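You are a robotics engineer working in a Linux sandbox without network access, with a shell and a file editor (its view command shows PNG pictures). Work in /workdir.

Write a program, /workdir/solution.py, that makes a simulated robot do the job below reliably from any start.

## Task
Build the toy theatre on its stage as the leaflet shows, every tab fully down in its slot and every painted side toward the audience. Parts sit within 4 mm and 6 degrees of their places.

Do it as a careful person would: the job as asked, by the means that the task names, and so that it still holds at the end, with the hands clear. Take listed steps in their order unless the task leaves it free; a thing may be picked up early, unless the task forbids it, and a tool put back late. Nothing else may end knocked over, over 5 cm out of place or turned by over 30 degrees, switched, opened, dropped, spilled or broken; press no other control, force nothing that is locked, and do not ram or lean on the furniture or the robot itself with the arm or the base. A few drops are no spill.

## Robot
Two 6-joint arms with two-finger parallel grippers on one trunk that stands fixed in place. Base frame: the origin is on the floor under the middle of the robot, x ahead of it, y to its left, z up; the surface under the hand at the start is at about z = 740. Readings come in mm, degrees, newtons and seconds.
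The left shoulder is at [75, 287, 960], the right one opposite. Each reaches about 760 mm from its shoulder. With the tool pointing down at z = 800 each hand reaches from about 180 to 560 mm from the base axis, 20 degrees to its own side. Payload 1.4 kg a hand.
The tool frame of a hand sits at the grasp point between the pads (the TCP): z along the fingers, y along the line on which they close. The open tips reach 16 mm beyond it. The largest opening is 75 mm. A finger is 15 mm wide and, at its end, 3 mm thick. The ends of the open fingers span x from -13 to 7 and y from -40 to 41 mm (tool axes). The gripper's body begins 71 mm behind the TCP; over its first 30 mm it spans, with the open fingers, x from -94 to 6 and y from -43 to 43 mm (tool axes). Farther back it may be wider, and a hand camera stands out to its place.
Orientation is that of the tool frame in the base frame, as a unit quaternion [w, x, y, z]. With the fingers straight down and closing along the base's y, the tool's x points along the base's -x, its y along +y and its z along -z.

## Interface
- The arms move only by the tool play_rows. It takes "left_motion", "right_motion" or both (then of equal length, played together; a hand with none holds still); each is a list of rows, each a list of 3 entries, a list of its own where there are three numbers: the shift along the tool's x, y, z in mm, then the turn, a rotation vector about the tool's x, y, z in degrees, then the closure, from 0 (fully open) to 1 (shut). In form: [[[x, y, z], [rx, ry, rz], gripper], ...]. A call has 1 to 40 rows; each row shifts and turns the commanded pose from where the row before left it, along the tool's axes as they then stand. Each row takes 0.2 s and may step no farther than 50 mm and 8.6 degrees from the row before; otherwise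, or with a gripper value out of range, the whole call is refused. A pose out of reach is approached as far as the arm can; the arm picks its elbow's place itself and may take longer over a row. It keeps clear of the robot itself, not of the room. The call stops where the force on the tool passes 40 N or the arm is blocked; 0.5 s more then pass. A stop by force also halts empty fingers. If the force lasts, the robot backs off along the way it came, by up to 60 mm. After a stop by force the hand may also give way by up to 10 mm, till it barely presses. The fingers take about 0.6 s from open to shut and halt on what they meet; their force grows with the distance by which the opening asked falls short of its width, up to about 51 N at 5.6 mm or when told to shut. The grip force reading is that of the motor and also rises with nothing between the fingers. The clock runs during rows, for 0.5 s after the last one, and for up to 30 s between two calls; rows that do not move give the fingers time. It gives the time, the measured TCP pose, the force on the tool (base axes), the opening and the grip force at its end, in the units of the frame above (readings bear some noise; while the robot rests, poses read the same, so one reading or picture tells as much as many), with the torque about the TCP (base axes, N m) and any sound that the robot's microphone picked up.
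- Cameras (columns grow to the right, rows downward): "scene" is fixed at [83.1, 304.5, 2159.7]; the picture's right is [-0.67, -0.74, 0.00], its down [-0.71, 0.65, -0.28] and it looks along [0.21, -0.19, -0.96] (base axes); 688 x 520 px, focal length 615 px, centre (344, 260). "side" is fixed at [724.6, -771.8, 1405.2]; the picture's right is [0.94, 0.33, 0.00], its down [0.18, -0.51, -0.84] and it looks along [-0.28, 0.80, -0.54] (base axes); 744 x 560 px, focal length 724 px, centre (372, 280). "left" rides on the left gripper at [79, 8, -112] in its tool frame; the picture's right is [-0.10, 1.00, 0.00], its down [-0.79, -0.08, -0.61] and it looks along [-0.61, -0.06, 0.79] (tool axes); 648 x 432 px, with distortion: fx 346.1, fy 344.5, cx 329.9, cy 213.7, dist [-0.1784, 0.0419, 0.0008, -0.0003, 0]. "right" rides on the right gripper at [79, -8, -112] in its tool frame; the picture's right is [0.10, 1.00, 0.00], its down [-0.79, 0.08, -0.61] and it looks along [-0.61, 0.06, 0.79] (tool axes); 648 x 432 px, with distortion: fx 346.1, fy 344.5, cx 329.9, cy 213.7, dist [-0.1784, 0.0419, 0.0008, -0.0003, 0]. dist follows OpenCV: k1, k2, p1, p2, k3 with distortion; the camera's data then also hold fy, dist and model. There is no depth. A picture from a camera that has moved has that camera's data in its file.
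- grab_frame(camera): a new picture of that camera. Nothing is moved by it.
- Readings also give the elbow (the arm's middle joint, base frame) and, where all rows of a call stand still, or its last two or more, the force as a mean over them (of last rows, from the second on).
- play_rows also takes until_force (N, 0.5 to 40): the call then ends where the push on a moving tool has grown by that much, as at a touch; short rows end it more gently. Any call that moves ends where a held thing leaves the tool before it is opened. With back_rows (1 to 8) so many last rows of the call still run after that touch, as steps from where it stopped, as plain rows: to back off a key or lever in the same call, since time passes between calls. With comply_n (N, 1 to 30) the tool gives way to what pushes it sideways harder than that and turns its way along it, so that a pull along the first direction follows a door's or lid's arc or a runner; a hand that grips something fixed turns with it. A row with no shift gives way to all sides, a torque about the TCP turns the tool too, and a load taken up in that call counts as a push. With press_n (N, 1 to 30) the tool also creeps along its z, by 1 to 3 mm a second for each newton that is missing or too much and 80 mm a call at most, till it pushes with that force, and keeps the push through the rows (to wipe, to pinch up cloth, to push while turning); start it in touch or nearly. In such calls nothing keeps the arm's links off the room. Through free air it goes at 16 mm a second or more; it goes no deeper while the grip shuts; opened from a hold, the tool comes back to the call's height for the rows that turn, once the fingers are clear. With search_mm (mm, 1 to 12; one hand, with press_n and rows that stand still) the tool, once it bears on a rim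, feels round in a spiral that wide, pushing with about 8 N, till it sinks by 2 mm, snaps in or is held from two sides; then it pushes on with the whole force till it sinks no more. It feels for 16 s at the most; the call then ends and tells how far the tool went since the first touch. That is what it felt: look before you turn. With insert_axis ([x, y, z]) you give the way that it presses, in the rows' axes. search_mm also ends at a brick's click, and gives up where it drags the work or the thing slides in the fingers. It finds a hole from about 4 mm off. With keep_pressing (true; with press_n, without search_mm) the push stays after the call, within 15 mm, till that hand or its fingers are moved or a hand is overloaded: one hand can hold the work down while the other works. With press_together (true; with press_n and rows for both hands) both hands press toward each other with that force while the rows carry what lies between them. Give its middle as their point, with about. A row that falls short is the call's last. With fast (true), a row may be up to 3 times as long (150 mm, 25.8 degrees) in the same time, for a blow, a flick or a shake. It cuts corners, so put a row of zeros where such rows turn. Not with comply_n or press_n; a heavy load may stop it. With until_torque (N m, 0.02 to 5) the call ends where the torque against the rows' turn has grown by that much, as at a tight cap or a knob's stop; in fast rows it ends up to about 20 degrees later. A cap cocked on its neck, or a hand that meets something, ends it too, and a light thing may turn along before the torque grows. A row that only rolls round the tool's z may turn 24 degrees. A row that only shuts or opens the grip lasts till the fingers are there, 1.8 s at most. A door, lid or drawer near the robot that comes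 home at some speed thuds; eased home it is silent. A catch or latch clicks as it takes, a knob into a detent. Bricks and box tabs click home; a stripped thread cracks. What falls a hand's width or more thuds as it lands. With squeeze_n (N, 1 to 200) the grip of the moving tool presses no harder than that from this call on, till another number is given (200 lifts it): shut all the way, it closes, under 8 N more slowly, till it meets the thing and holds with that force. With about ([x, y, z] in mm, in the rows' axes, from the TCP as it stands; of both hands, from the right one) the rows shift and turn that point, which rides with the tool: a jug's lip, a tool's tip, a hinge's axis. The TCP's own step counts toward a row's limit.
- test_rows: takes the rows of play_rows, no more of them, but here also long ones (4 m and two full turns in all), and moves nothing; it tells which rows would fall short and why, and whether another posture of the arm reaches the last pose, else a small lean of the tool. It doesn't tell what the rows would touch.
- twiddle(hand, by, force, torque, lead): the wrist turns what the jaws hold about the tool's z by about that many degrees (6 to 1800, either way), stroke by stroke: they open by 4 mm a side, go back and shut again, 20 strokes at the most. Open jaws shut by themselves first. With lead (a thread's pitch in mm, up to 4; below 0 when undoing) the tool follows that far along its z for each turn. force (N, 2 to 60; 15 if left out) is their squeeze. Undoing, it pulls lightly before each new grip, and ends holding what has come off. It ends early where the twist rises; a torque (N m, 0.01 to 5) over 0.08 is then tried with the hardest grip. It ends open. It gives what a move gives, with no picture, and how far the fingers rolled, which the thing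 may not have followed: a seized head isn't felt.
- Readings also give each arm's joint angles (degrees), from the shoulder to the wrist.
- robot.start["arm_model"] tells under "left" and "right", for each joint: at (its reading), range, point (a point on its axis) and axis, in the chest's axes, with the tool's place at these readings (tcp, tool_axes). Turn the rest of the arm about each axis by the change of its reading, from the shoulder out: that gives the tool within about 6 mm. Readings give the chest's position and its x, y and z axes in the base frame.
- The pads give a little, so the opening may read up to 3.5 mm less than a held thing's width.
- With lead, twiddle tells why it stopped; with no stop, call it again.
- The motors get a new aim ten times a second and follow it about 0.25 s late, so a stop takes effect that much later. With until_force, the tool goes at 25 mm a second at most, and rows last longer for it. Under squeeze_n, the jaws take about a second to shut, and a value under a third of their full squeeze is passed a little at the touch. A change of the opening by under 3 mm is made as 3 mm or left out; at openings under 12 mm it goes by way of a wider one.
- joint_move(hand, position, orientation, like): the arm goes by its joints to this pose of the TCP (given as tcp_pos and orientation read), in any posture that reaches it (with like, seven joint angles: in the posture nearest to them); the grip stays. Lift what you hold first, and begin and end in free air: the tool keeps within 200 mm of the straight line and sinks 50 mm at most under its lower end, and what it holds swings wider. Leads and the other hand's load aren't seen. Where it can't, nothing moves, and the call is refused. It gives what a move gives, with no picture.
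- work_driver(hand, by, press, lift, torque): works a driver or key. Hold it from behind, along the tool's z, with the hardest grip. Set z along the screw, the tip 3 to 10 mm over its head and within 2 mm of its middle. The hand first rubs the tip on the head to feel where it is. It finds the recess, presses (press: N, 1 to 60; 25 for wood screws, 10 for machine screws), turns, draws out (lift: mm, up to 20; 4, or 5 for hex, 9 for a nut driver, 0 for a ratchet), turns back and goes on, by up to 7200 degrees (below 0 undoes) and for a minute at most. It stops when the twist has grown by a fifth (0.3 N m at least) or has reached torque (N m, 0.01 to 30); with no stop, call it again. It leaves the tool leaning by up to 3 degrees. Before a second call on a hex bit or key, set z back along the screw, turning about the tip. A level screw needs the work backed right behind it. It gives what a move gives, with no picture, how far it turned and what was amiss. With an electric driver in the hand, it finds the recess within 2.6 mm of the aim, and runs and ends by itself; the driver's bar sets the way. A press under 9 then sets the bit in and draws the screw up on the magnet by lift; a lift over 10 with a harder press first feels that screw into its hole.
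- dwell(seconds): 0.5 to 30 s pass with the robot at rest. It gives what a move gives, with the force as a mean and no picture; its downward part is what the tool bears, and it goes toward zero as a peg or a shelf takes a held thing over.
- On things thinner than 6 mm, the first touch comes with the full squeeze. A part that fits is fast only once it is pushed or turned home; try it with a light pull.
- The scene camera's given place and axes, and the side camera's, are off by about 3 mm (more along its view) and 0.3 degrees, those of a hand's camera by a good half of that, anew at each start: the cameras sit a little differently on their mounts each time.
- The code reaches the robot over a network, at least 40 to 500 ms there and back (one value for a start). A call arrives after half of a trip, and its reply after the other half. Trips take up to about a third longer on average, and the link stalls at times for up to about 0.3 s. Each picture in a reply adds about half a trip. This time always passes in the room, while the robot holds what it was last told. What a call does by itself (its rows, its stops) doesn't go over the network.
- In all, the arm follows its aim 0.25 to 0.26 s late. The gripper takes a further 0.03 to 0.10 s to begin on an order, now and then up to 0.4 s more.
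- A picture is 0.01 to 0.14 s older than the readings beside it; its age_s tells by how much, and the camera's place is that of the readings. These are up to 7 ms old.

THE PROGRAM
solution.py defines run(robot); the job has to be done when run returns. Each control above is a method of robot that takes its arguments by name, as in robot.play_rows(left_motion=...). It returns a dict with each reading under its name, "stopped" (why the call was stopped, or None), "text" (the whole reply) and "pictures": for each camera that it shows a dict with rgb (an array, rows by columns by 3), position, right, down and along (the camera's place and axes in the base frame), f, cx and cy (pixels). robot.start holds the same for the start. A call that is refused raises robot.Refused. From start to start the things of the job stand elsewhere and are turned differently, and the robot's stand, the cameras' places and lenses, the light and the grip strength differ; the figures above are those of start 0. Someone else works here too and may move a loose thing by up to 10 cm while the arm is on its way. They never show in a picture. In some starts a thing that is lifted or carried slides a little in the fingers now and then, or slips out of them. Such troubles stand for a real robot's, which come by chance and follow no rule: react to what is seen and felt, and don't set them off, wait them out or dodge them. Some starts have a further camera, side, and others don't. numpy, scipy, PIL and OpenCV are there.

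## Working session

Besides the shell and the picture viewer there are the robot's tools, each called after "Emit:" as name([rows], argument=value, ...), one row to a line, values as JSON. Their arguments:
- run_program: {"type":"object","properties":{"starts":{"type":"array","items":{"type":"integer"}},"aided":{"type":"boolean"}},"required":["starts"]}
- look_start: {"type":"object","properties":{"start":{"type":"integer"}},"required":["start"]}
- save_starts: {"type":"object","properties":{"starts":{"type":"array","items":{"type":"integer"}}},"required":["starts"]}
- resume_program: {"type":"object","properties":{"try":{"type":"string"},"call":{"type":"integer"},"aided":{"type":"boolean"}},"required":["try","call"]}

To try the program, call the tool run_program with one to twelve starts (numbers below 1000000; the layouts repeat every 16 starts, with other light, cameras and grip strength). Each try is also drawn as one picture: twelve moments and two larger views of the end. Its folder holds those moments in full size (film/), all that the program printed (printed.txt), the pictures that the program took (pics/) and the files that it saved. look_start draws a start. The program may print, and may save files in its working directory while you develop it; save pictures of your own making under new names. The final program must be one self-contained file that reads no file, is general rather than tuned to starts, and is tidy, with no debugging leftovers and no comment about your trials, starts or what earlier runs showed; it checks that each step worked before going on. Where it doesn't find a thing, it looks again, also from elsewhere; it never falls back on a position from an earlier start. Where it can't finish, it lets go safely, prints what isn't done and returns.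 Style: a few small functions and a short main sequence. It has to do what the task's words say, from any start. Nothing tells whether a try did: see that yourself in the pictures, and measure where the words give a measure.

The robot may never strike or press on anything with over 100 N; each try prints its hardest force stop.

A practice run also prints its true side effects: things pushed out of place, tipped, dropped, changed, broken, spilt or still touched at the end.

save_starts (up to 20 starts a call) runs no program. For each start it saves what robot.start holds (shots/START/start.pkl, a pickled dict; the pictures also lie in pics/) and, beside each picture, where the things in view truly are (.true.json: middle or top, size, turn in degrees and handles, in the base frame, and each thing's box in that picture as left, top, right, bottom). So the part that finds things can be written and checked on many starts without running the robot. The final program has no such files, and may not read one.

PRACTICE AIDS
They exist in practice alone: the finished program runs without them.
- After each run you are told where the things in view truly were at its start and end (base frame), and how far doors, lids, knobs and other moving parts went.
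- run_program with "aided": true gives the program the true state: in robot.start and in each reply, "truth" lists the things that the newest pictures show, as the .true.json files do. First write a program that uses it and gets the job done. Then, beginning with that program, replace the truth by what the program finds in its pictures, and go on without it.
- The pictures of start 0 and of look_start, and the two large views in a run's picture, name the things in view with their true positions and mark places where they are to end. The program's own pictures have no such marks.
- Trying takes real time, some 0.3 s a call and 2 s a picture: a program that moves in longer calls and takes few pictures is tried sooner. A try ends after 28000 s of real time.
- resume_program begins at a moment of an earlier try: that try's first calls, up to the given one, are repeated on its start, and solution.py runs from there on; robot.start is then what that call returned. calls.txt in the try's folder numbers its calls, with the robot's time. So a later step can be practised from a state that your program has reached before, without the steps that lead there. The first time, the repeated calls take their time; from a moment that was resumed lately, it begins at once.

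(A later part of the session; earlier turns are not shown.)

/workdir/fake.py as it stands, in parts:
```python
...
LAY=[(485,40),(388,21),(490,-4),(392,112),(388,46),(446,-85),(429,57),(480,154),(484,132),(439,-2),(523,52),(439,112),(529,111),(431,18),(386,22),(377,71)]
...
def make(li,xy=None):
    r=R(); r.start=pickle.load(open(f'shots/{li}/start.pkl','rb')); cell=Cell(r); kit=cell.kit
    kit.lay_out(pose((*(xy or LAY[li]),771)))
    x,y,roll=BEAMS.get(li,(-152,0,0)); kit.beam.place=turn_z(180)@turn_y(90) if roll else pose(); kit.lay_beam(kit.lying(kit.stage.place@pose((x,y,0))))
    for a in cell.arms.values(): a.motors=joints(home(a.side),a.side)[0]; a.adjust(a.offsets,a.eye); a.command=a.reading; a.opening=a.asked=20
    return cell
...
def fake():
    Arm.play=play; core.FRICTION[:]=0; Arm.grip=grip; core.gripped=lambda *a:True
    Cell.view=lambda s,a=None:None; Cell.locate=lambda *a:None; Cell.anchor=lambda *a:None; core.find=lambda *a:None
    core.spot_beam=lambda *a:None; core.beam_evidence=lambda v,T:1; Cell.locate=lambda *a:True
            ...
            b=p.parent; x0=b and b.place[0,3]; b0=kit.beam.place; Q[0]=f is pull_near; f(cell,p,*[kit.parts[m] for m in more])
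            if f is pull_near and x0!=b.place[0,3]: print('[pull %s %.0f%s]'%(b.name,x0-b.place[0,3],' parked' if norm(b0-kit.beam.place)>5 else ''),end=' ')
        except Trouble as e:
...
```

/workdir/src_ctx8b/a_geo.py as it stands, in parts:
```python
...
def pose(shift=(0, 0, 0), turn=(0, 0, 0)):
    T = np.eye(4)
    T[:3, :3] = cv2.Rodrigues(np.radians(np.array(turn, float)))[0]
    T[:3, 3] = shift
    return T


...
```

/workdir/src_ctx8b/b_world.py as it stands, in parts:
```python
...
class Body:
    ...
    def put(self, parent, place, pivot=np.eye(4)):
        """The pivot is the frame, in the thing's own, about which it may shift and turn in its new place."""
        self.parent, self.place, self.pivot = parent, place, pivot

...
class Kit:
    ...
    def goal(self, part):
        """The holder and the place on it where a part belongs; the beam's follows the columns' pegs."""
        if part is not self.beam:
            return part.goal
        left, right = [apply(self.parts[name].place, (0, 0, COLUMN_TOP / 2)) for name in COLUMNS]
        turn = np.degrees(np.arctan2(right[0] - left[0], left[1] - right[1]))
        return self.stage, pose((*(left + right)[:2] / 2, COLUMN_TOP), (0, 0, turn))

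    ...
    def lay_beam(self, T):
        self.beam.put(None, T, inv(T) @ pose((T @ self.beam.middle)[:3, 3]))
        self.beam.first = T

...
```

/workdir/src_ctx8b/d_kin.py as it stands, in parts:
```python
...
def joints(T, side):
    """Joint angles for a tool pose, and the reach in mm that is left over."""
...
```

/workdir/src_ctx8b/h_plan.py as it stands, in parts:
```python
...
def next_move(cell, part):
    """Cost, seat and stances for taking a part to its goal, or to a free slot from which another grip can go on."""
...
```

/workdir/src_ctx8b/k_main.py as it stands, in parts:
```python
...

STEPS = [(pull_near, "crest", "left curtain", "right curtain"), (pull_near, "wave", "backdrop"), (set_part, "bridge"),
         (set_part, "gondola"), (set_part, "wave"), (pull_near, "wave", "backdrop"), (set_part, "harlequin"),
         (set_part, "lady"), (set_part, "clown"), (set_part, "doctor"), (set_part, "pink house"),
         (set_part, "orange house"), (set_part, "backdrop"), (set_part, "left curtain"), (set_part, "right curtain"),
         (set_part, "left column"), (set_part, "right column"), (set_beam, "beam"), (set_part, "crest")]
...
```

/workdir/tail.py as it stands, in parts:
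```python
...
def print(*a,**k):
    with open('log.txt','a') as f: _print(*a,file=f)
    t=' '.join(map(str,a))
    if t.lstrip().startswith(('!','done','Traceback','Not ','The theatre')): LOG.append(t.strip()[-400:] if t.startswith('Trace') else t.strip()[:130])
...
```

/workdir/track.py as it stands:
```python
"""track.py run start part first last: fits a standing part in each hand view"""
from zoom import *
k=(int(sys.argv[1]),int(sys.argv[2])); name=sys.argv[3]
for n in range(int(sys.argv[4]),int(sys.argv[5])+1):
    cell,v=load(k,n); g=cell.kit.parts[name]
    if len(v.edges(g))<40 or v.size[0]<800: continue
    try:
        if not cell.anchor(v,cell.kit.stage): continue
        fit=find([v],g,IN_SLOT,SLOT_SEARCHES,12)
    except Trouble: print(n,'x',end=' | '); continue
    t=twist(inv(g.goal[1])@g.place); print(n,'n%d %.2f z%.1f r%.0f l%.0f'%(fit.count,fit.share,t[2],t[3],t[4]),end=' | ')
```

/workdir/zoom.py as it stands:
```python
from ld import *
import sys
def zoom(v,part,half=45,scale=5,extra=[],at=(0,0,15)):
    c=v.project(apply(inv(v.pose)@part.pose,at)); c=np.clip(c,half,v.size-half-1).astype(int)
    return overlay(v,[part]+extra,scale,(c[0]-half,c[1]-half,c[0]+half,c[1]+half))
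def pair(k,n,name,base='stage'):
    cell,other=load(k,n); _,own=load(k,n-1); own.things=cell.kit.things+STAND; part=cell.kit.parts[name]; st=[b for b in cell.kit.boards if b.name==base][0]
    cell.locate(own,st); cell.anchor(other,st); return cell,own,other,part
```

View /workdir/v/sh.png

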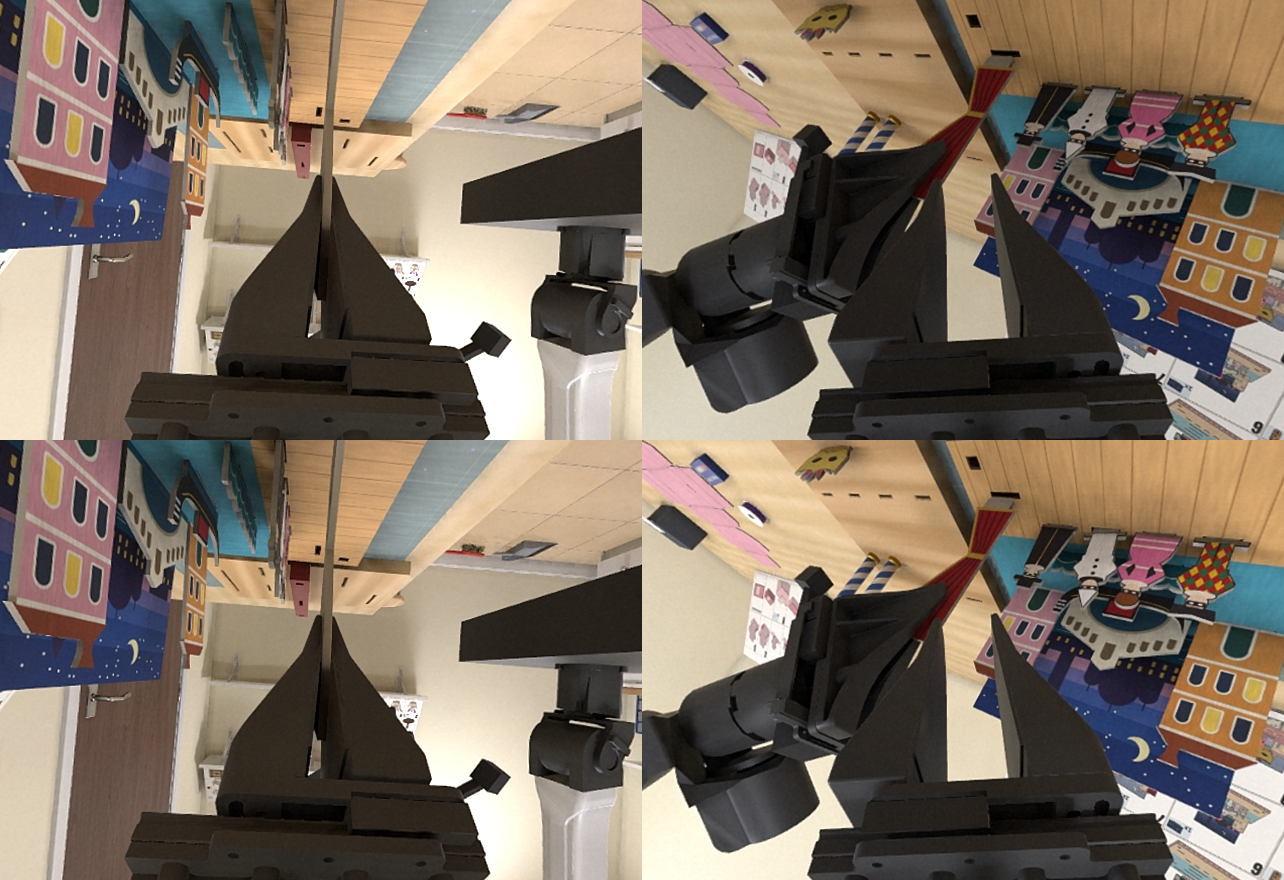

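```bash
cd /workdir; awk '/== left curtain/,/released left curtain False/' runs/026_start56/log.txt | grep ' loc ' | cut -c1-130; for p in lady doctor harlequin wave gondola; do echo -n "$p: "; python3 track.py 26 56 $p 111 113; echo; done; sed -n '440,456p' runs/026_start56/calls.txt | tr '\n' ';'; cat runs/026_start56/printed.txt | head
```

```text
       loc v108 stage n161 0.88 at[-36.3   0.5  -0.2   0.3   0.2  -1. ]
       loc v109 stage n150 0.93 at[-33.9  -2.8   1.6  -0.4  -0.   -1.2]
       loc v110 stage n165 0.90 at[-36.5   1.3  -0.1   0.3   0.2  -0.9]
       loc v111 stage n145 0.92 at[-33.3  -2.8   2.4  -0.4  -0.1  -1.2]
       loc v112 stage n171 0.91 at[-36.5   1.2  -0.3   0.3   0.2  -0.9]
       loc v113 stage n148 0.89 at[-32.4  -2.7   3.3  -0.4  -0.2  -1.2]
       loc v114 stage n178 0.91 at[-36.1   0.9  -0.2   0.2   0.1  -1. ]
       loc v115 stage n147 0.89 at[-31.9  -2.7   3.9  -0.4  -0.3  -1.2]
       loc v116 stage n119 0.93 at[-35.5   1.7   1.2   0.3   0.   -0.9]
       loc v117 stage n156 0.91 at[-31.6  -2.6   4.3  -0.5  -0.4  -1.2]
lady: 111 n71 0.76 z2.5 r1 l-3 | 112 x | 113 n73 0.69 z2.8 r0 l-3 | 
doctor: 111 n101 0.88 z0.4 r1 l-1 | 112 n99 0.83 z0.2 r1 l-0 | 113 n99 0.85 z-0.0 r1 l1 | 
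harlequin: 111 n103 0.76 z0.4 r0 l-1 | 112 n35 0.87 z0.2 r0 l-1 | 113 n96 0.76 z0.2 r0 l-0 | 
wave: 112 n77 0.81 z-1.1 r1 l0 | 
gondola: 111 n73 0.86 z-0.4 r0 l-1 | 112 n127 0.82 z0.2 r0 l0 | 113 n46 0.72 z-0.2 r0 l1 | 
440 1257.0 s grab_frame;441 1261.8 s play_rows;442 1264.8 s play_rows;443 1267.8 s play_rows;444 1269.0 s play_rows;445 1270.3 s play_rows;446 1272.3 s play_rows;447 1272.4 s grab_frame;448 1272.6 s grab_frame;449 1277.0 s play_rows;450 1279.0 s play_rows;451 1281.0 s play_rows;452 1283.0 s play_rows;453 1285.0 s play_rows;454 1285.1 s grab_frame;455 1285.2 s grab_frame;456 1288.9 s play_rows;The theatre is built.
done t1999 c704 p176 r2064
```

```bash
cd /workdir; awk '/== pull stage/,/== harlequin/' runs/026_start50/log.txt | cut -c1-120 | head -14; grep -h 'released.*False' runs/026_start*/log.txt; awk '/== left curtain/,/== right curtain/' runs/026_start60/log.txt | grep -v ' loc ' | cut -c1-100 | awk '/tab/{if(p)next; p=1; print; next} {p=0; print}' | head -50
```

```text
== pull stage t560 c194 p46 r573
       loc v47 stage n494 0.98 at[ 0.  -0.  -1.2 -0.  -0.1 -0. ]
       loc v47 left rack n266 0.86 at[-61.2  -1.1  -0.5  -0.1  -0.    0.6]
       loc v47 right rack n196 0.87 at[-41.6   0.7  -4.5   0.   -0.    0.4]
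       spot [-144.    0.  -22.    0.    0.   -0.]
   pick beam t594 c199 p47 r595 right cost 6.9 pinch(0,17) z=(0.00,0.00,-1.00) open 50
     fit v48 beam n282 0.87 mv[-9.9  0.5  4.6 -0.4  0.9  0.4]
     fit v49 beam n315 0.98 mv[ 0.1 -1.6  4.3  0.3 -1.  -0.2]
       grip 0 21.3
       grip 50.0 50.4
   !TROUBLE the stage does not come within reach t644 c215 p49 r634 ['main', 'run', 'build', 'attempt', 'pull_near']
pull_near wave: the stage does not come within reach
       loc v50 stage n494 0.98 at[ 0.  -0.  -1.2 -0.  -0.1 -0. ]
       loc v50 left rack n317 0.85 at[-60.6  -1.3   1.4  -0.1  -0.    0.5]
   released pink house False [-0.3  0.7 -0.3  1.1  0.6  0.4]
   released left curtain False [-0.3  0.2 -0.7 -0.7 -3.2 -0.2]
   released left curtain False [-0.4  0.3  0.1 -0.4  0.2 -0.5]
   released left column False [ 0.1 -0.5 -0.3 -0.   0.  -0.8]
== left curtain t1405 c482 p103 r1528
   pick left curtain t1405 c482 p103 r1529 right cost 8.5 pinch(2,90) z=(-0.00,0.64,-0.77) open 29
       grip 0 2.2
   insert t1440 c490 p104 r1549 stage [-54.   96.6   0. ]
     fit v106 left cur n108 0.70 mv[ 0.   3.2  1.9  0.1 -0.2  0.1]
       tab 0.54 h 14.3 [ 0.   0.5  2.3 -0.1  0.2 -0. ]
     fit v108 left cur n106 0.65 mv[-0.1 -0.2 -3.5 -0.6 -0.   0.1]
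       tab 1.09 h 11.5 [-0.1 -1.1 -0.8 -1.1  0.2 -0.1]
     fit v110 left cur n101 0.64 mv[-0.1  0.6  0.9 -0.1 -0.1  0. ]
       tab 1.60 h 18.6 [-0.5  1.6  6.6  0.1 -0.  -0.3]
     fit v112 left cur n118 0.72 mv[-0.   0.1  2.1  0.2 -0.1  0. ]
       tab 1.60 h 21.1 [-0.4  1.6  9.   0.7 -0.1  0.1]
     fit v114 left cur n114 0.69 mv[-0.  -0.3  0.3 -0.  -0.1  0.1]
       tab 0.35 h 14.9 [-0.3  0.3  2.9 -0.1  0.1 -0. ]
       rub 1.5
       tab 0.54 h 10.6 [ 0.5  0.3 -1.4 -0.  -0.2 -0.1]
       rub 2.5
       tab 0.91 h 11.1 [ 0.9  0.7 -1.   0.3 -0.2 -0.2]
     fit v116 left cur n120 0.80 mv[ 0.1 -0.6  0.2 -0.3 -0.2  0.1]
       tab 1.21 h 11.2 [-0.  -1.2 -0.9 -0.7 -0.3 -0.1]
     fit v118 left cur n112 0.74 mv[-0.   1.  -0.3  0.6 -0.1  0. ]
       tab 0.65 h 12.3 [-0.3  0.7  0.2  0.6  0.3 -0. ]
       rub 1.5
       tab 3.15 h 13.6 [ 0.7  3.1  1.4  1.1 -0.3  0.1]
       rub 2.5
       tab 3.78 h 14.4 [-0.   3.8  2.2  1.1 -0.1 -0. ]
     fit v120 left cur n108 0.73 mv[-0.1 -0.4 -0.1 -0.4 -0.1  0. ]
       tab 0.29 h 16.7 [-0.1  0.3  4.6 -0.3  0.2  0.2]
       rub 1.5
       tab 0.91 h 10.8 [ 0.7  0.9 -1.3 -0.3 -0.   0.3]
       rub 2.5
       tab 0.73 h 2.9 [-0.7  0.2 -9.2 -0.5  0.5 -0. ]
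       grip 29.0 29.3
     fit v122 left cur n72 0.84 mv[-0.2  0.  -0.4 -1.   4.2 -0.4]
   released left curtain True [-0.2  0.  -0.4 -1.   4.2 -0.4]
== right curtain t1590 c547 p122 r1766
```

```bash
cd /workdir; grep -h -A3 '== backdrop' runs/026_start*/log.txt | grep pick | cut -c1-110; grep -h 'released backdrop' runs/026_start*/log.txt; cat > t82.py <<'E'
from dbg import *
import fake,core,sys
fake.fake()
for li in map(int,sys.argv[1:]):
  for pull in (0,38,55,70):
    cell=fake.make(li); kit=cell.kit
    kit.racks[1].place[0,3]=min(kit.racks[1].place[0,3],398); kit.racks[-1].place[0,3]=min(kit.racks[-1].place[0,3],420)
    kit.stage.place=pose((-pull,0,0))@kit.stage.place; kit.lay_beam(pose((0,-900,0))@kit.beam.place); out=[]
    for f,n,*m in STEPS[2:15]:
        p=kit.parts[n]
        if f is set_part:
            if n in('pink house','orange house','backdrop','left curtain','right curtain'):
                c,(h,s),st=next_move(cell,p); out.append('%s %.0f%s'%(n[:6],c,'' if st is None else ' slack %.0f%s'%(joints(h.pose@s@st[1].grip,st[1].arm.side)[1],'' if s is p.goal[1] else ' via')))
            p.put(*p.goal)
    print(li,fake.LAY[li],pull,out,flush=True)
E
python3 t82.py 10 2 & python3 t82.py 12 0; wait
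```

```text
   pick backdrop t1223 c410 p112 r1348 right cost 23.4 pinch(-92,90) z=(0.00,0.87,-0.50) open 29
   pick backdrop t849 c274 p81 r919 left cost 6.0 pinch(0,126) z=(0.00,-0.50,-0.87) open 29
   pick backdrop t1082 c335 p95 r1196 left cost 10.8 pinch(92,90) z=(0.00,0.00,-1.00) open 29
   pick backdrop t1218 c399 p97 r1251 left cost 10.6 pinch(92,90) z=(-0.00,0.34,-0.94) open 29
   pick backdrop t1130 c396 p99 r1179 left cost 8.4 pinch(92,90) z=(0.00,-0.00,-1.00) open 29
   pick backdrop t1065 c334 p93 r1152 left cost 9.2 pinch(92,90) z=(0.00,-0.00,-1.00) open 29
   pick backdrop t1311 c450 p95 r1417 left cost 6.8 pinch(-75,126) z=(-0.00,-0.34,-0.94) open 29
   pick backdrop t912 c306 p92 r1002 left cost 5.3 pinch(0,126) z=(0.00,-0.34,-0.94) open 29
   released backdrop True [ 0.1 -0.1  0.3 -0.  -0.1  0. ]
   released backdrop True [ 0.2  0.3  0.  -0.1  0.   0.1]
   released backdrop True [ 0.6  1.3 -0.4  0.2  0.3  0.3]
   released backdrop True [ 0.1  0.1 -0.5  0.1  0.2 -0.2]
   released backdrop True [ 0.3  0.3  0.2  0.   2.3 -0.1]
   released backdrop True [0.2 0.1 0.4 0.  0.  0.1]
   released backdrop True [ 0.5 -0.1 -0.1 -0.1 -0.2  0. ]
   released backdrop True [-0.   0.1  0.3 -0.1 -1.4  0.2]
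12 (529, 111) 0 ['pink h 37 slack 213 via', 'orange inf', 'backdr inf', 'left c 16 slack 95', 'right  14 slack 61']
12 (529, 111) 38 ['pink h 17 slack 32', 'orange 14 slack 31', 'backdr inf', 'left c 26 slack 97 via', 'right  13 slack 93']
10 (523, 52) 0 ['pink h 35 slack 207 via', 'orange 25 slack 18', 'backdr inf', 'left c 25 slack 121', 'right  13 slack 65']
12 (529, 111) 55 ['pink h 15 slack 35', 'orange 13 slack 34', 'backdr inf', 'left c 25 slack 111 via', 'right  13 slack 108']
12 (529, 111) 70 ['pink h 14 slack 49', 'orange 12 slack 48', 'backdr inf', 'left c 24 slack 124 via', 'right  13 slack 92']
10 (523, 52) 38 ['pink h 31 slack 34 via', 'orange 14 slack 34', 'backdr 55 slack 66', 'left c 18 slack 32', 'right  13 slack 84']
0 (485, 40) 0 ['pink h 32 slack 32 via', 'orange 14 slack 32', 'backdr 53 slack 65', 'left c 17 slack 39', 'right  13 slack 68']
10 (523, 52) 55 ['pink h 31 slack 36 via', 'orange 13 slack 41', 'backdr inf', 'left c 17 slack 44', 'right  12 slack 89']
0 (485, 40) 38 ['pink h 16 slack 27', 'orange 12 slack 45', 'backdr 20 slack 20', 'left c 16 slack 67', 'right  12 slack 97']
10 (523, 52) 70 ['pink h 18 slack 22', 'orange 12 slack 43', 'backdr inf', 'left c 17 slack 54', 'right  12 slack 86']
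0 (485, 40) 55 ['pink h 14 slack 42', 'orange 11 slack 60', 'backdr 15 slack 35', 'left c 16 slack 44', 'right  12 slack 110']
0 (485, 40) 70 ['pink h 13 slack 42', 'orange 11 slack 74', 'backdr 14 slack 49', 'left c 15 slack 53', 'right  12 slack 121']
2 (490, -4) 0 ['pink h 33 slack 192 via', 'orange 15 slack 44', 'backdr 32 slack 24', 'left c 17 slack 62', 'right  12 slack 85']
2 (490, -4) 38 ['pink h 18 slack 29', 'orange 12 slack 49', 'backdr 18 slack 25', 'left c 15 slack 59', 'right  12 slack 95']
2 (490, -4) 55 ['pink h 15 slack 30', 'orange 12 slack 59', 'backdr 16 slack 40', 'left c 15 slack 71', 'right  11 slack 108']
2 (490, -4) 70 ['pink h 14 slack 43', 'orange 11 slack 55', 'backdr 15 slack 54', 'left c 14 slack 81', 'right  11 slack 119']
```

```bash
cd /workdir; ls; ls src; wc -l src/*.py; cat src/build.sh 2>/dev/null || cat build.sh
```

```text
S.pkl
b2_0.pkl
b2_1.pkl
b3_0.pkl
b3_1.pkl
b4_0.pkl
b4_1.pkl
bench
bench0.py
bench1.py
bench2.py
bench3.py
bench4.py
build.sh
cal13.pkl
cam13.pkl
core.py
dbg.py
dbgtail.py
e1.py
e10.py
e2.py
e3.py
e9.py
ed1.py
fake.py
geo.py
kin.py
layouts.txt
ld.py
lib0.py
lib1.py
mk.py
pics
rect.pkl
runs
sh.py
shots
solution.py
src
src_ctx3
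src_ctx5a
src_ctx6a
src_ctx7a
src_ctx8a
src_ctx8b
start0
stats.py
t1.py
t10.py
t11.py
t12.py
t13.py
t14.py
t15.py
t16.py
t17.py
t18.py
t19.py
t2.py
t20.py
t21.py
t22.py
t23.py
t24.py
t25.py
t26.py
t27.py
t28.py
t28b.py
t29.py
t3.py
t30.py
t31.py
t4.py
t40.py
t41.py
t42.py
t43.py
t5.py
t50.py
t51.py
t52.py
t53.py
t54.py
t55.py
t56.py
t57.py
t58.py
t59.py
t6.py
t60.py
t61.py
t62.py
t63.py
t64.py
t65.py
t66.py
t67.py
t68.py
t69.py
t7.py
t70.py
t71.py
t72.py
t73.py
t74.py
t75.py
t76.py
t77.py
t78.py
t79.py
t8.py
t80.py
t81.py
t82.py
t9.py
tail.py
tail0.py
tail1.py
tail2.py
tail3.py
track.py
v
views13.pkl
vis.py
zoom.py
zoom2.py
a_geo.py
b_world.py
c_vision.py
d_kin.py
e_arm.py
f_cell.py
g_survey.py
h_plan.py
i_work.py
j_move.py
k_main.py
   70 src/a_geo.py
  228 src/b_world.py
  203 src/c_vision.py
   86 src/d_kin.py
  136 src/e_arm.py
  144 src/f_cell.py
  165 src/g_survey.py
  151 src/h_plan.py
  178 src/i_work.py
  133 src/j_move.py
   89 src/k_main.py
 1583 total
#!/bin/sh
# usage: build.sh tail.py
cat src/[a-y]_*.py > core.py
[ -n "$1" ] && cat core.py "$1" > solution.py
exit 0
```

```bash
cd /workdir; cat src/a_geo.py src/b_world.py
```

```text
"""Builds the toy theatre. Lengths are in mm, angles in degrees, poses are 4 x 4 matrices."""
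import contextlib
import itertools

import cv2
import numpy as np
from numpy.linalg import inv, norm
from scipy.optimize import least_squares
from scipy.sparse.csgraph import dijkstra
from scipy.spatial.distance import cdist
from scipy.spatial.transform import Rotation


class Trouble(Exception):
    """A step did not work."""


# ---------------------------------------------------------------- geometry

def pose(shift=(0, 0, 0), turn=(0, 0, 0)):
    T = np.eye(4)
    T[:3, :3] = cv2.Rodrigues(np.radians(np.array(turn, float)))[0]
    T[:3, 3] = shift
    return T


def twist(T):
    return np.r_[T[:3, 3], Rotation.from_matrix(T[:3, :3]).as_rotvec(degrees=True)]


def apply(T, points):
    return np.asarray(points, float) @ T[:3, :3].T + T[:3, 3]


def unit(v):
    return v / (norm(v, axis=-1, keepdims=True) + 1e-12)


def raised(T, height):
    return pose((0, 0, height)) @ T


def levelled(T, z):
    """The pose at this height, tipped till the axis of it that is nearly vertical is so."""
    tip = np.degrees(np.cross(T[:3, :3] @ np.rint(T[2, :3]), (0, 0, 1)))
    return pose((T[0, 3], T[1, 3], z), tip) @ pose(-T[:3, 3]) @ T


def pose_grid(spans, steps):
    """All poses whose six coordinates lie within +-spans, a step apart."""
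    axes = [np.arange(-int(span / step), int(span / step) + 1) * step for span, step in zip(spans, steps)]
    x = np.stack(np.meshgrid(*axes), -1).reshape(-1, 6)
    grid = np.tile(np.eye(4), (len(x), 1, 1))
    grid[:, :3, :3] = Rotation.from_rotvec(x[:, 3:], degrees=True).as_matrix()
    grid[:, :3, 3] = x[:, :3]
    return grid


def turn_x(a):
    return pose(turn=(a, 0, 0))


def turn_y(a):
    return pose(turn=(0, a, 0))


def turn_z(a):
    return pose(turn=(0, 0, a))


# ---------------------------------------------------------------- the kit
# Frames of the kit: x away from the audience, y to its left, z up. A board's origin is the middle of
# its top; a part's origin is the middle of the line where its tab begins.

STAGE_TOP, RACK_TOP, MAT_TOP, TABLE_TOP = 771.0, 766.0, 749.0, 740.0
TAB, PEG, CARD, MOUTH = 12.0, 9.0, 3.0, 2.5
COLUMN_TOP, BEAM = 126.0, (22.0, 264.0, 24.0)
FIELD = 170
ATTITUDES = [turn_y(roll) @ turn_z(facing) for roll in (0, 90, 180, 270) for facing in (0, 180)]   # of a lying beam


def mirrored(outline):
    return [(-y, z) for y, z in outline[::-1]]


def symmetric(half):
    return half + mirrored([point for point in half if point[0]])


HOUSE = [(28, 0), (28, 103), (30, 103), (21, 113), (-12, 113), (-12.5, 118), (-10, 125), (-22, 125), (-20, 118),
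         (-21, 113), (-30, 103), (-28, 103), (-28, 0)]
CURTAIN = [(17.5, 0), (17.5, 124), (-27.1, 124), (-24.8, 111), (-20.8, 97), (-14.8, 82), (-6.8, 66), (1.7, 48),
           (-17.5, 0)]
# name: outline (y, z) above the tab, tab length, rack, place in the rack, place on the stage, points to pinch
CARDS = {
    "bridge": (symmetric([(50, 0), (50, 35.5), (10, 53.5), (10, 65), (0, 70.3)]), 60, 1, (0, 50), (58, 0),
               [(0, 50), (25, 32), (-25, 32), (38, 22), (-38, 22)]),
    "wave": (symmetric([(57, 0)] + [(y, 18 + 4 * abs(np.sin(y * np.pi / 16))) for y in (57, *range(52, -1, -4))]), 70, 1,
             (-110, 42), (2, 0), [(y, 16) for y in (8, -8, 24, -24, 40, -40)]),
    "gondola": ([(36, 0), (36, 10.5), (42, 15), (46, 23), (50, 38), (46, 28), (40, 22), (30, 19.3), (13.5, 18.3),
                 (13.5, 34), (-10, 34), (-10, 18.3), (-28, 20), (-36, 24), (-41, 31), (-43.5, 42), (-51, 42), (-51, 29),
                 (-47, 22), (-42, 14), (-36, 10.3), (-36, 0)], 50, 1, (-55, -52), (30, 0), [(2, 23), (2, 28)]),
    "harlequin": (symmetric([(14.3, 0), (14.3, 4), (8.4, 4), (8.4, 23), (14.7, 34.5), (8.6, 43), (8.5, 45.5), (5.3, 47),
                             (5.7, 54), (10.5, 54.3), (11.7, 61.5), (0, 59.7)]), 18, -1, (-55, -28), (-26, 54),
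                  [(0, 44), (0, 36)]),
    "lady": (symmetric([(14.3, 0), (13.6, 12), (12, 19), (9, 25), (14.6, 33.7), (8.4, 43), (8.3, 45), (5.3, 47),
                        (5.8, 52.5), (7, 57), (5, 61.5), (0, 63)]), 18, -1, (-55, -84), (-26, 18), [(0, 44), (0, 36)]),
    "clown": (symmetric([(14.3, 0), (14.3, 4), (9, 4), (9, 23), (10.3, 24), (10.5, 27.5), (14.7, 34.5), (9.3, 42),
                         (9, 45.5), (5.5, 47.5), (6.3, 54), (0, 69)]), 18, -1, (-55, 84), (-26, -18),
              [(0, 44), (0, 36)]),
    "doctor": (symmetric([(14.3, 0), (14.3, 4), (13, 4), (8.6, 45), (5.5, 47), (5.8, 54), (11.7, 54), (11.7, 57.5),
                          (6.3, 57.5), (6.3, 63.7)]), 18, -1, (-55, 28), (-26, -54), [(0, 44), (0, 36)]),
    "orange house": (HOUSE, 36, 1, (55, -70), (58, 84), [(0, 100), (14, 96), (-14, 96), (14, 75), (-14, 75)]),
    "pink house": (mirrored(HOUSE), 36, 1, (55, 20), (58, -84), [(0, 100), (14, 96), (-14, 96), (14, 75), (-14, 75)]),
    "backdrop": (symmetric([(108, 0), (108, 138)]), 120, 1, (110, 0), (86, 0),
                 [(y, 126) for y in range(-90, 91, 15)] + [(92, 90), (-92, 90)]),
    "left curtain": (CURTAIN, 24, -1, (110, 75), (-54, 96.6), [(-4, 108), (2, 90)]),
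    "right curtain": (mirrored(CURTAIN), 24, -1, (110, -15), (-54, -96.6), [(4, 108), (-2, 90)]),
    "crest": (symmetric([(25, 0), (25, 5), (29, 9), (35.2, 16), (35.2, 38), (27, 35.5), (17, 34), (15, 45), (11, 44),
                         (5, 36), (3, 44), (0, 48)]), 36, -1, (-110, 0), (0, 0), [(0, 27), (18, 23), (-18, 23)]),
}
# name: place in the right rack, place on the stage
COLUMNS = {"left column": ((55, -45), (-82, 116)), "right column": ((55, -92), (-82, -116))}


def prism(base, lift, smooth):
    """Faces (corners, group) of a polygon drawn out along its normal; smooth sides form one group."""
    base = np.array(base, float)
    top = base + lift
    sides = [(np.array([base[i - 1], base[i], top[i], top[i - 1]]), 2 if smooth else 2 + i) for i in range(len(base))]
    return [(base[::-1], 0), (top, 1)] + sides


def rectangle(x, y, length, width, z=0.0):
    return np.array([(x + i * length / 2, y + j * width / 2, z) for i, j in ((1, -1), (1, 1), (-1, 1), (-1, -1))])


def board(length, width, height):
    return prism(rectangle(0, 0, length, width, -height), (0, 0, height), False)


class Body:
    """A rigid thing, placed in the base frame or on its parent (a board or an arm)."""
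    SLOT = 9

    def __init__(self, name, faces, place, spacing=4):
        self.name, self.place, self.parent, self.first, self.pivot, self.spacing = name, place, None, place, pose(), spacing
        self.faces, self.samples, self.slots, self.field = [], np.zeros((0, 10)), [], None
        self.add(faces)
        corners = np.vstack([face[0] for face in faces])
        self.low, self.high = corners.min(0), corners.max(0)
        self.middle, self.seat, self.unseen = pose((self.low + self.high) / 2), None, False

    def add(self, faces, spacing=None):
        """Keeps the faces, and samples of their edges: point, direction, inward direction, group."""
        for corners, group in faces:
            following = np.roll(corners, -1, 0)
            normal = unit(np.cross(corners, following).sum(0))
            self.faces.append((corners, normal, group))
            for a, b in zip(corners, following):
                count, along = int(norm(b - a) / (spacing or self.spacing) + 0.2), unit(b - a)
                rows = [np.r_[a + (b - a) * (i + 0.5) / count, along, np.cross(normal, along), group] for i in range(count)]
                self.samples = np.vstack([self.samples] + rows)

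    def cut(self, x, y, thickness, length):
        self.add([(rectangle(x, y, thickness + MOUTH, length + MOUTH, self.high[2] + 0.05), self.SLOT)])
        self.slots.append((pose((x, y, self.high[2])), thickness, length))

    @property
    def pose(self):
        return self.place if self.parent is None else self.parent.pose @ self.place

    @property
    def base(self):
        """The board under the thing, or else the thing itself."""
        return self.parent.base if isinstance(self.parent, Body) else self

    def put(self, parent, place, pivot=np.eye(4)):
        """The pivot is the frame, in the thing's own, about which it may shift and turn in its new place."""
        self.parent, self.place, self.pivot = parent, place, pivot

    def distance(self, spheres):
        """How far the nearest of these spheres (x, y, z, radius in the base frame) is from the thing."""
        local = apply(inv(self.pose), spheres[:, :3])
        gap = np.abs(local - self.middle[:3, 3]) - (self.high - self.low) / 2
        distance = norm(np.maximum(gap, 0), axis=1) + np.minimum(gap.max(1), 0)
        if self.field is not None:
            y, z = np.clip(np.rint(local[:, 1:] + FIELD), 0, 2 * FIELD - 1).astype(int).T
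            distance = np.maximum(distance, np.hypot(np.maximum(gap[:, 0], 0), self.field[z, y]))
        return (distance - spheres[:, 3]).min()


def dots(thing, T):
    """Some points on a thing's edges when it has this pose, as spheres."""
    points = apply(T, thing.samples[::len(thing.samples) // 80 + 1, :3])
    return np.c_[points, np.zeros(len(points))]


def make_card(name, outline, tab, pinches):
    bare = symmetric([(-tab / 2, 0), (-tab / 2, 2.5 - TAB), (2.5 - tab / 2, -TAB)])
    outline = outline + bare
    card = Body(name, prism([(-CARD / 2, y, z) for y, z in outline], (CARD, 0, 0), True), pose(), 2 if tab < 20 else 3)
    card.add([(np.array([(-CARD / 2 - 0.05, y, z) for y, z in bare[::-1]]), 3)], 1.5)
    outside = cv2.fillPoly(np.ones((2 * FIELD, 2 * FIELD), np.uint8), [np.rint(np.array(outline) + FIELD).astype(np.int32)], 0)
    card.field = cv2.distanceTransform(outside, cv2.DIST_L2, 5)
    card.thickness, card.tab, card.depth = CARD, (CARD, tab), TAB
    card.holds = [pose((0, y, z)) for y, z in pinches]
    return card


def make_column(name):
    ring = np.array([(np.cos(a), np.sin(a), 0) for a in np.arange(16) * np.pi / 8])
    faces = []
    for radius, z, height in ((4, -TAB + 2, TAB - 2), (10.7, 0, 5), (9.1, 5, 115), (10.7, 120, 6), (3.5, COLUMN_TOP, PEG)):
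        faces += [(corners, 2) for corners, _ in prism(ring * radius + (0, 0, z), (0, 0, height), True)]
    column = Body(name, faces, pose())
    column.thickness, column.tab, column.depth = 21, (8, 8), TAB
    column.holds = [pose((0, 0, 105), (0, 0, facing)) for facing in range(0, 180, 30)]
    return column


def make_beam():
    """The beam has its origin in the middle of its underside, and its pattern on the face toward -x."""
    width, length, height = BEAM
    faces = [(corners, 2) for corners, _ in prism(rectangle(0, 0, width, length), (0, 0, height), True)]
    beam = Body("beam", faces, pose())
    beam.add(faces[2::2], 2)
    beam.add([(apply(turn_y(-90), rectangle(height / 2, 0, height - 4.2, length - 4.2, width / 2 + 0.05)), Body.SLOT)])
    beam.cut(0, 0, CARD, CARDS["crest"][1])
    for y in (116, -116):
        beam.cut(0, y, 6.6, 6.6)
    beam.thickness, beam.tab, beam.depth = height, (width, 232), PEG
    beam.holds = [beam.middle @ turn_y(side) @ pose((0, y, 5)) for side in (0, 90, 180, 270) for y in (0, 30, -30)]
    return beam


STAND = [Body("shelf", board(235, 830, 40), pose((55, 0, 897))), Body("mast", board(90, 90, 700), pose((-30, 0, 1600)))]


class Kit:
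    """Where all the things of the job are believed to be."""

    def __init__(self):
        self.stage = Body("stage", board(200, 270, 18.6), pose())
        self.stage.add([(rectangle(44.9, 0, 110.2, 270, 0.02), 8)])
        bordered = (self.stage.samples[:, 0] < -99.9) & (self.stage.samples[:, 9] != 1)
        self.stage.samples = self.stage.samples[~bordered]
        self.racks = {1: Body("left rack", board(256, 224, 16.6), pose()), -1: Body("right rack", board(256, 224, 16.6), pose())}
        self.boards, self.beam = [self.stage, *self.racks.values()], make_beam()
        self.parts = {"beam": self.beam}
        for name, (outline, tab, side, stock, goal, pinches) in CARDS.items():
            self.stock(make_card(name, outline, tab, pinches), self.racks[side], stock, goal)
        for name, (stock, goal) in COLUMNS.items():
            self.stock(make_column(name), self.racks[-1], stock, goal)
        self.things = self.boards + list(self.parts.values())
        self.lay_out(pose((450, 0, STAGE_TOP)))

    def stock(self, part, rack, stock, goal):
        self.parts[part.name] = part
        part.put(rack, pose((*stock, 0)))
        rack.cut(*stock, *part.tab)
        if part.name != "crest":
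            self.stage.cut(*goal, *part.tab)
        holder = self.beam if part.name == "crest" else self.stage
        part.goal = holder, holder.slots[0 if holder is self.beam else -1][0]

    def goal(self, part):
        """The holder and the place on it where a part belongs; the beam's follows the columns' pegs."""
        if part is not self.beam:
            return part.goal
        left, right = [apply(self.parts[name].place, (0, 0, COLUMN_TOP / 2)) for name in COLUMNS]
        turn = np.degrees(np.arctan2(right[0] - left[0], left[1] - right[1]))
        return self.stage, pose((*(left + right)[:2] / 2, COLUMN_TOP), (0, 0, turn))

    def lying(self, middle):
        """The beam's pose when laid along the y axis of this level pose, on the face that is now undermost."""
        tops = [thing.place[2, 3] for thing in self.boards + [self.mat]
                if thing.distance(np.r_[middle[:2, 3], thing.place[2, 3], 0][None]) < (18 if thing is self.mat else 1)]
        attitude = max(ATTITUDES, key=lambda A: (A * self.beam.pose)[:3, :3].sum())
        return levelled(middle, max(tops + [TABLE_TOP]) + BEAM[2] / 2) @ attitude @ inv(self.beam.middle)

    def lay_beam(self, T):
        self.beam.put(None, T, inv(T) @ pose((T @ self.beam.middle)[:3, 3]))
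        self.beam.first = T

    def lay_out(self, stage_pose):
        """Places the stage, and the racks and the beam where they usually lie beside it."""
        self.stage.place, self.beam.place = stage_pose, stage_pose @ pose((-150, 0, MAT_TOP - STAGE_TOP))
        for side, rack in self.racks.items():
            rack.place = stage_pose @ pose((-25, 282 * side, RACK_TOP - STAGE_TOP))
        for thing in self.boards + [self.beam]:
            thing.first = thing.place
        self.mat = Body("mat", board(300, 780, 9), stage_pose @ pose((-29, 0, MAT_TOP - STAGE_TOP)), 400)
        table = Body("table", board(1000, 1600, 40), stage_pose @ pose((270, 0, TABLE_TOP - STAGE_TOP)), 400)
        leaflet = Body("leaflet", board(40, 900, 280), stage_pose @ pose((170, 0, -40), (0, 25, 0)) @ pose((0, 0, 320)))
        self.room = [self.mat, table, leaflet, *STAND]
```

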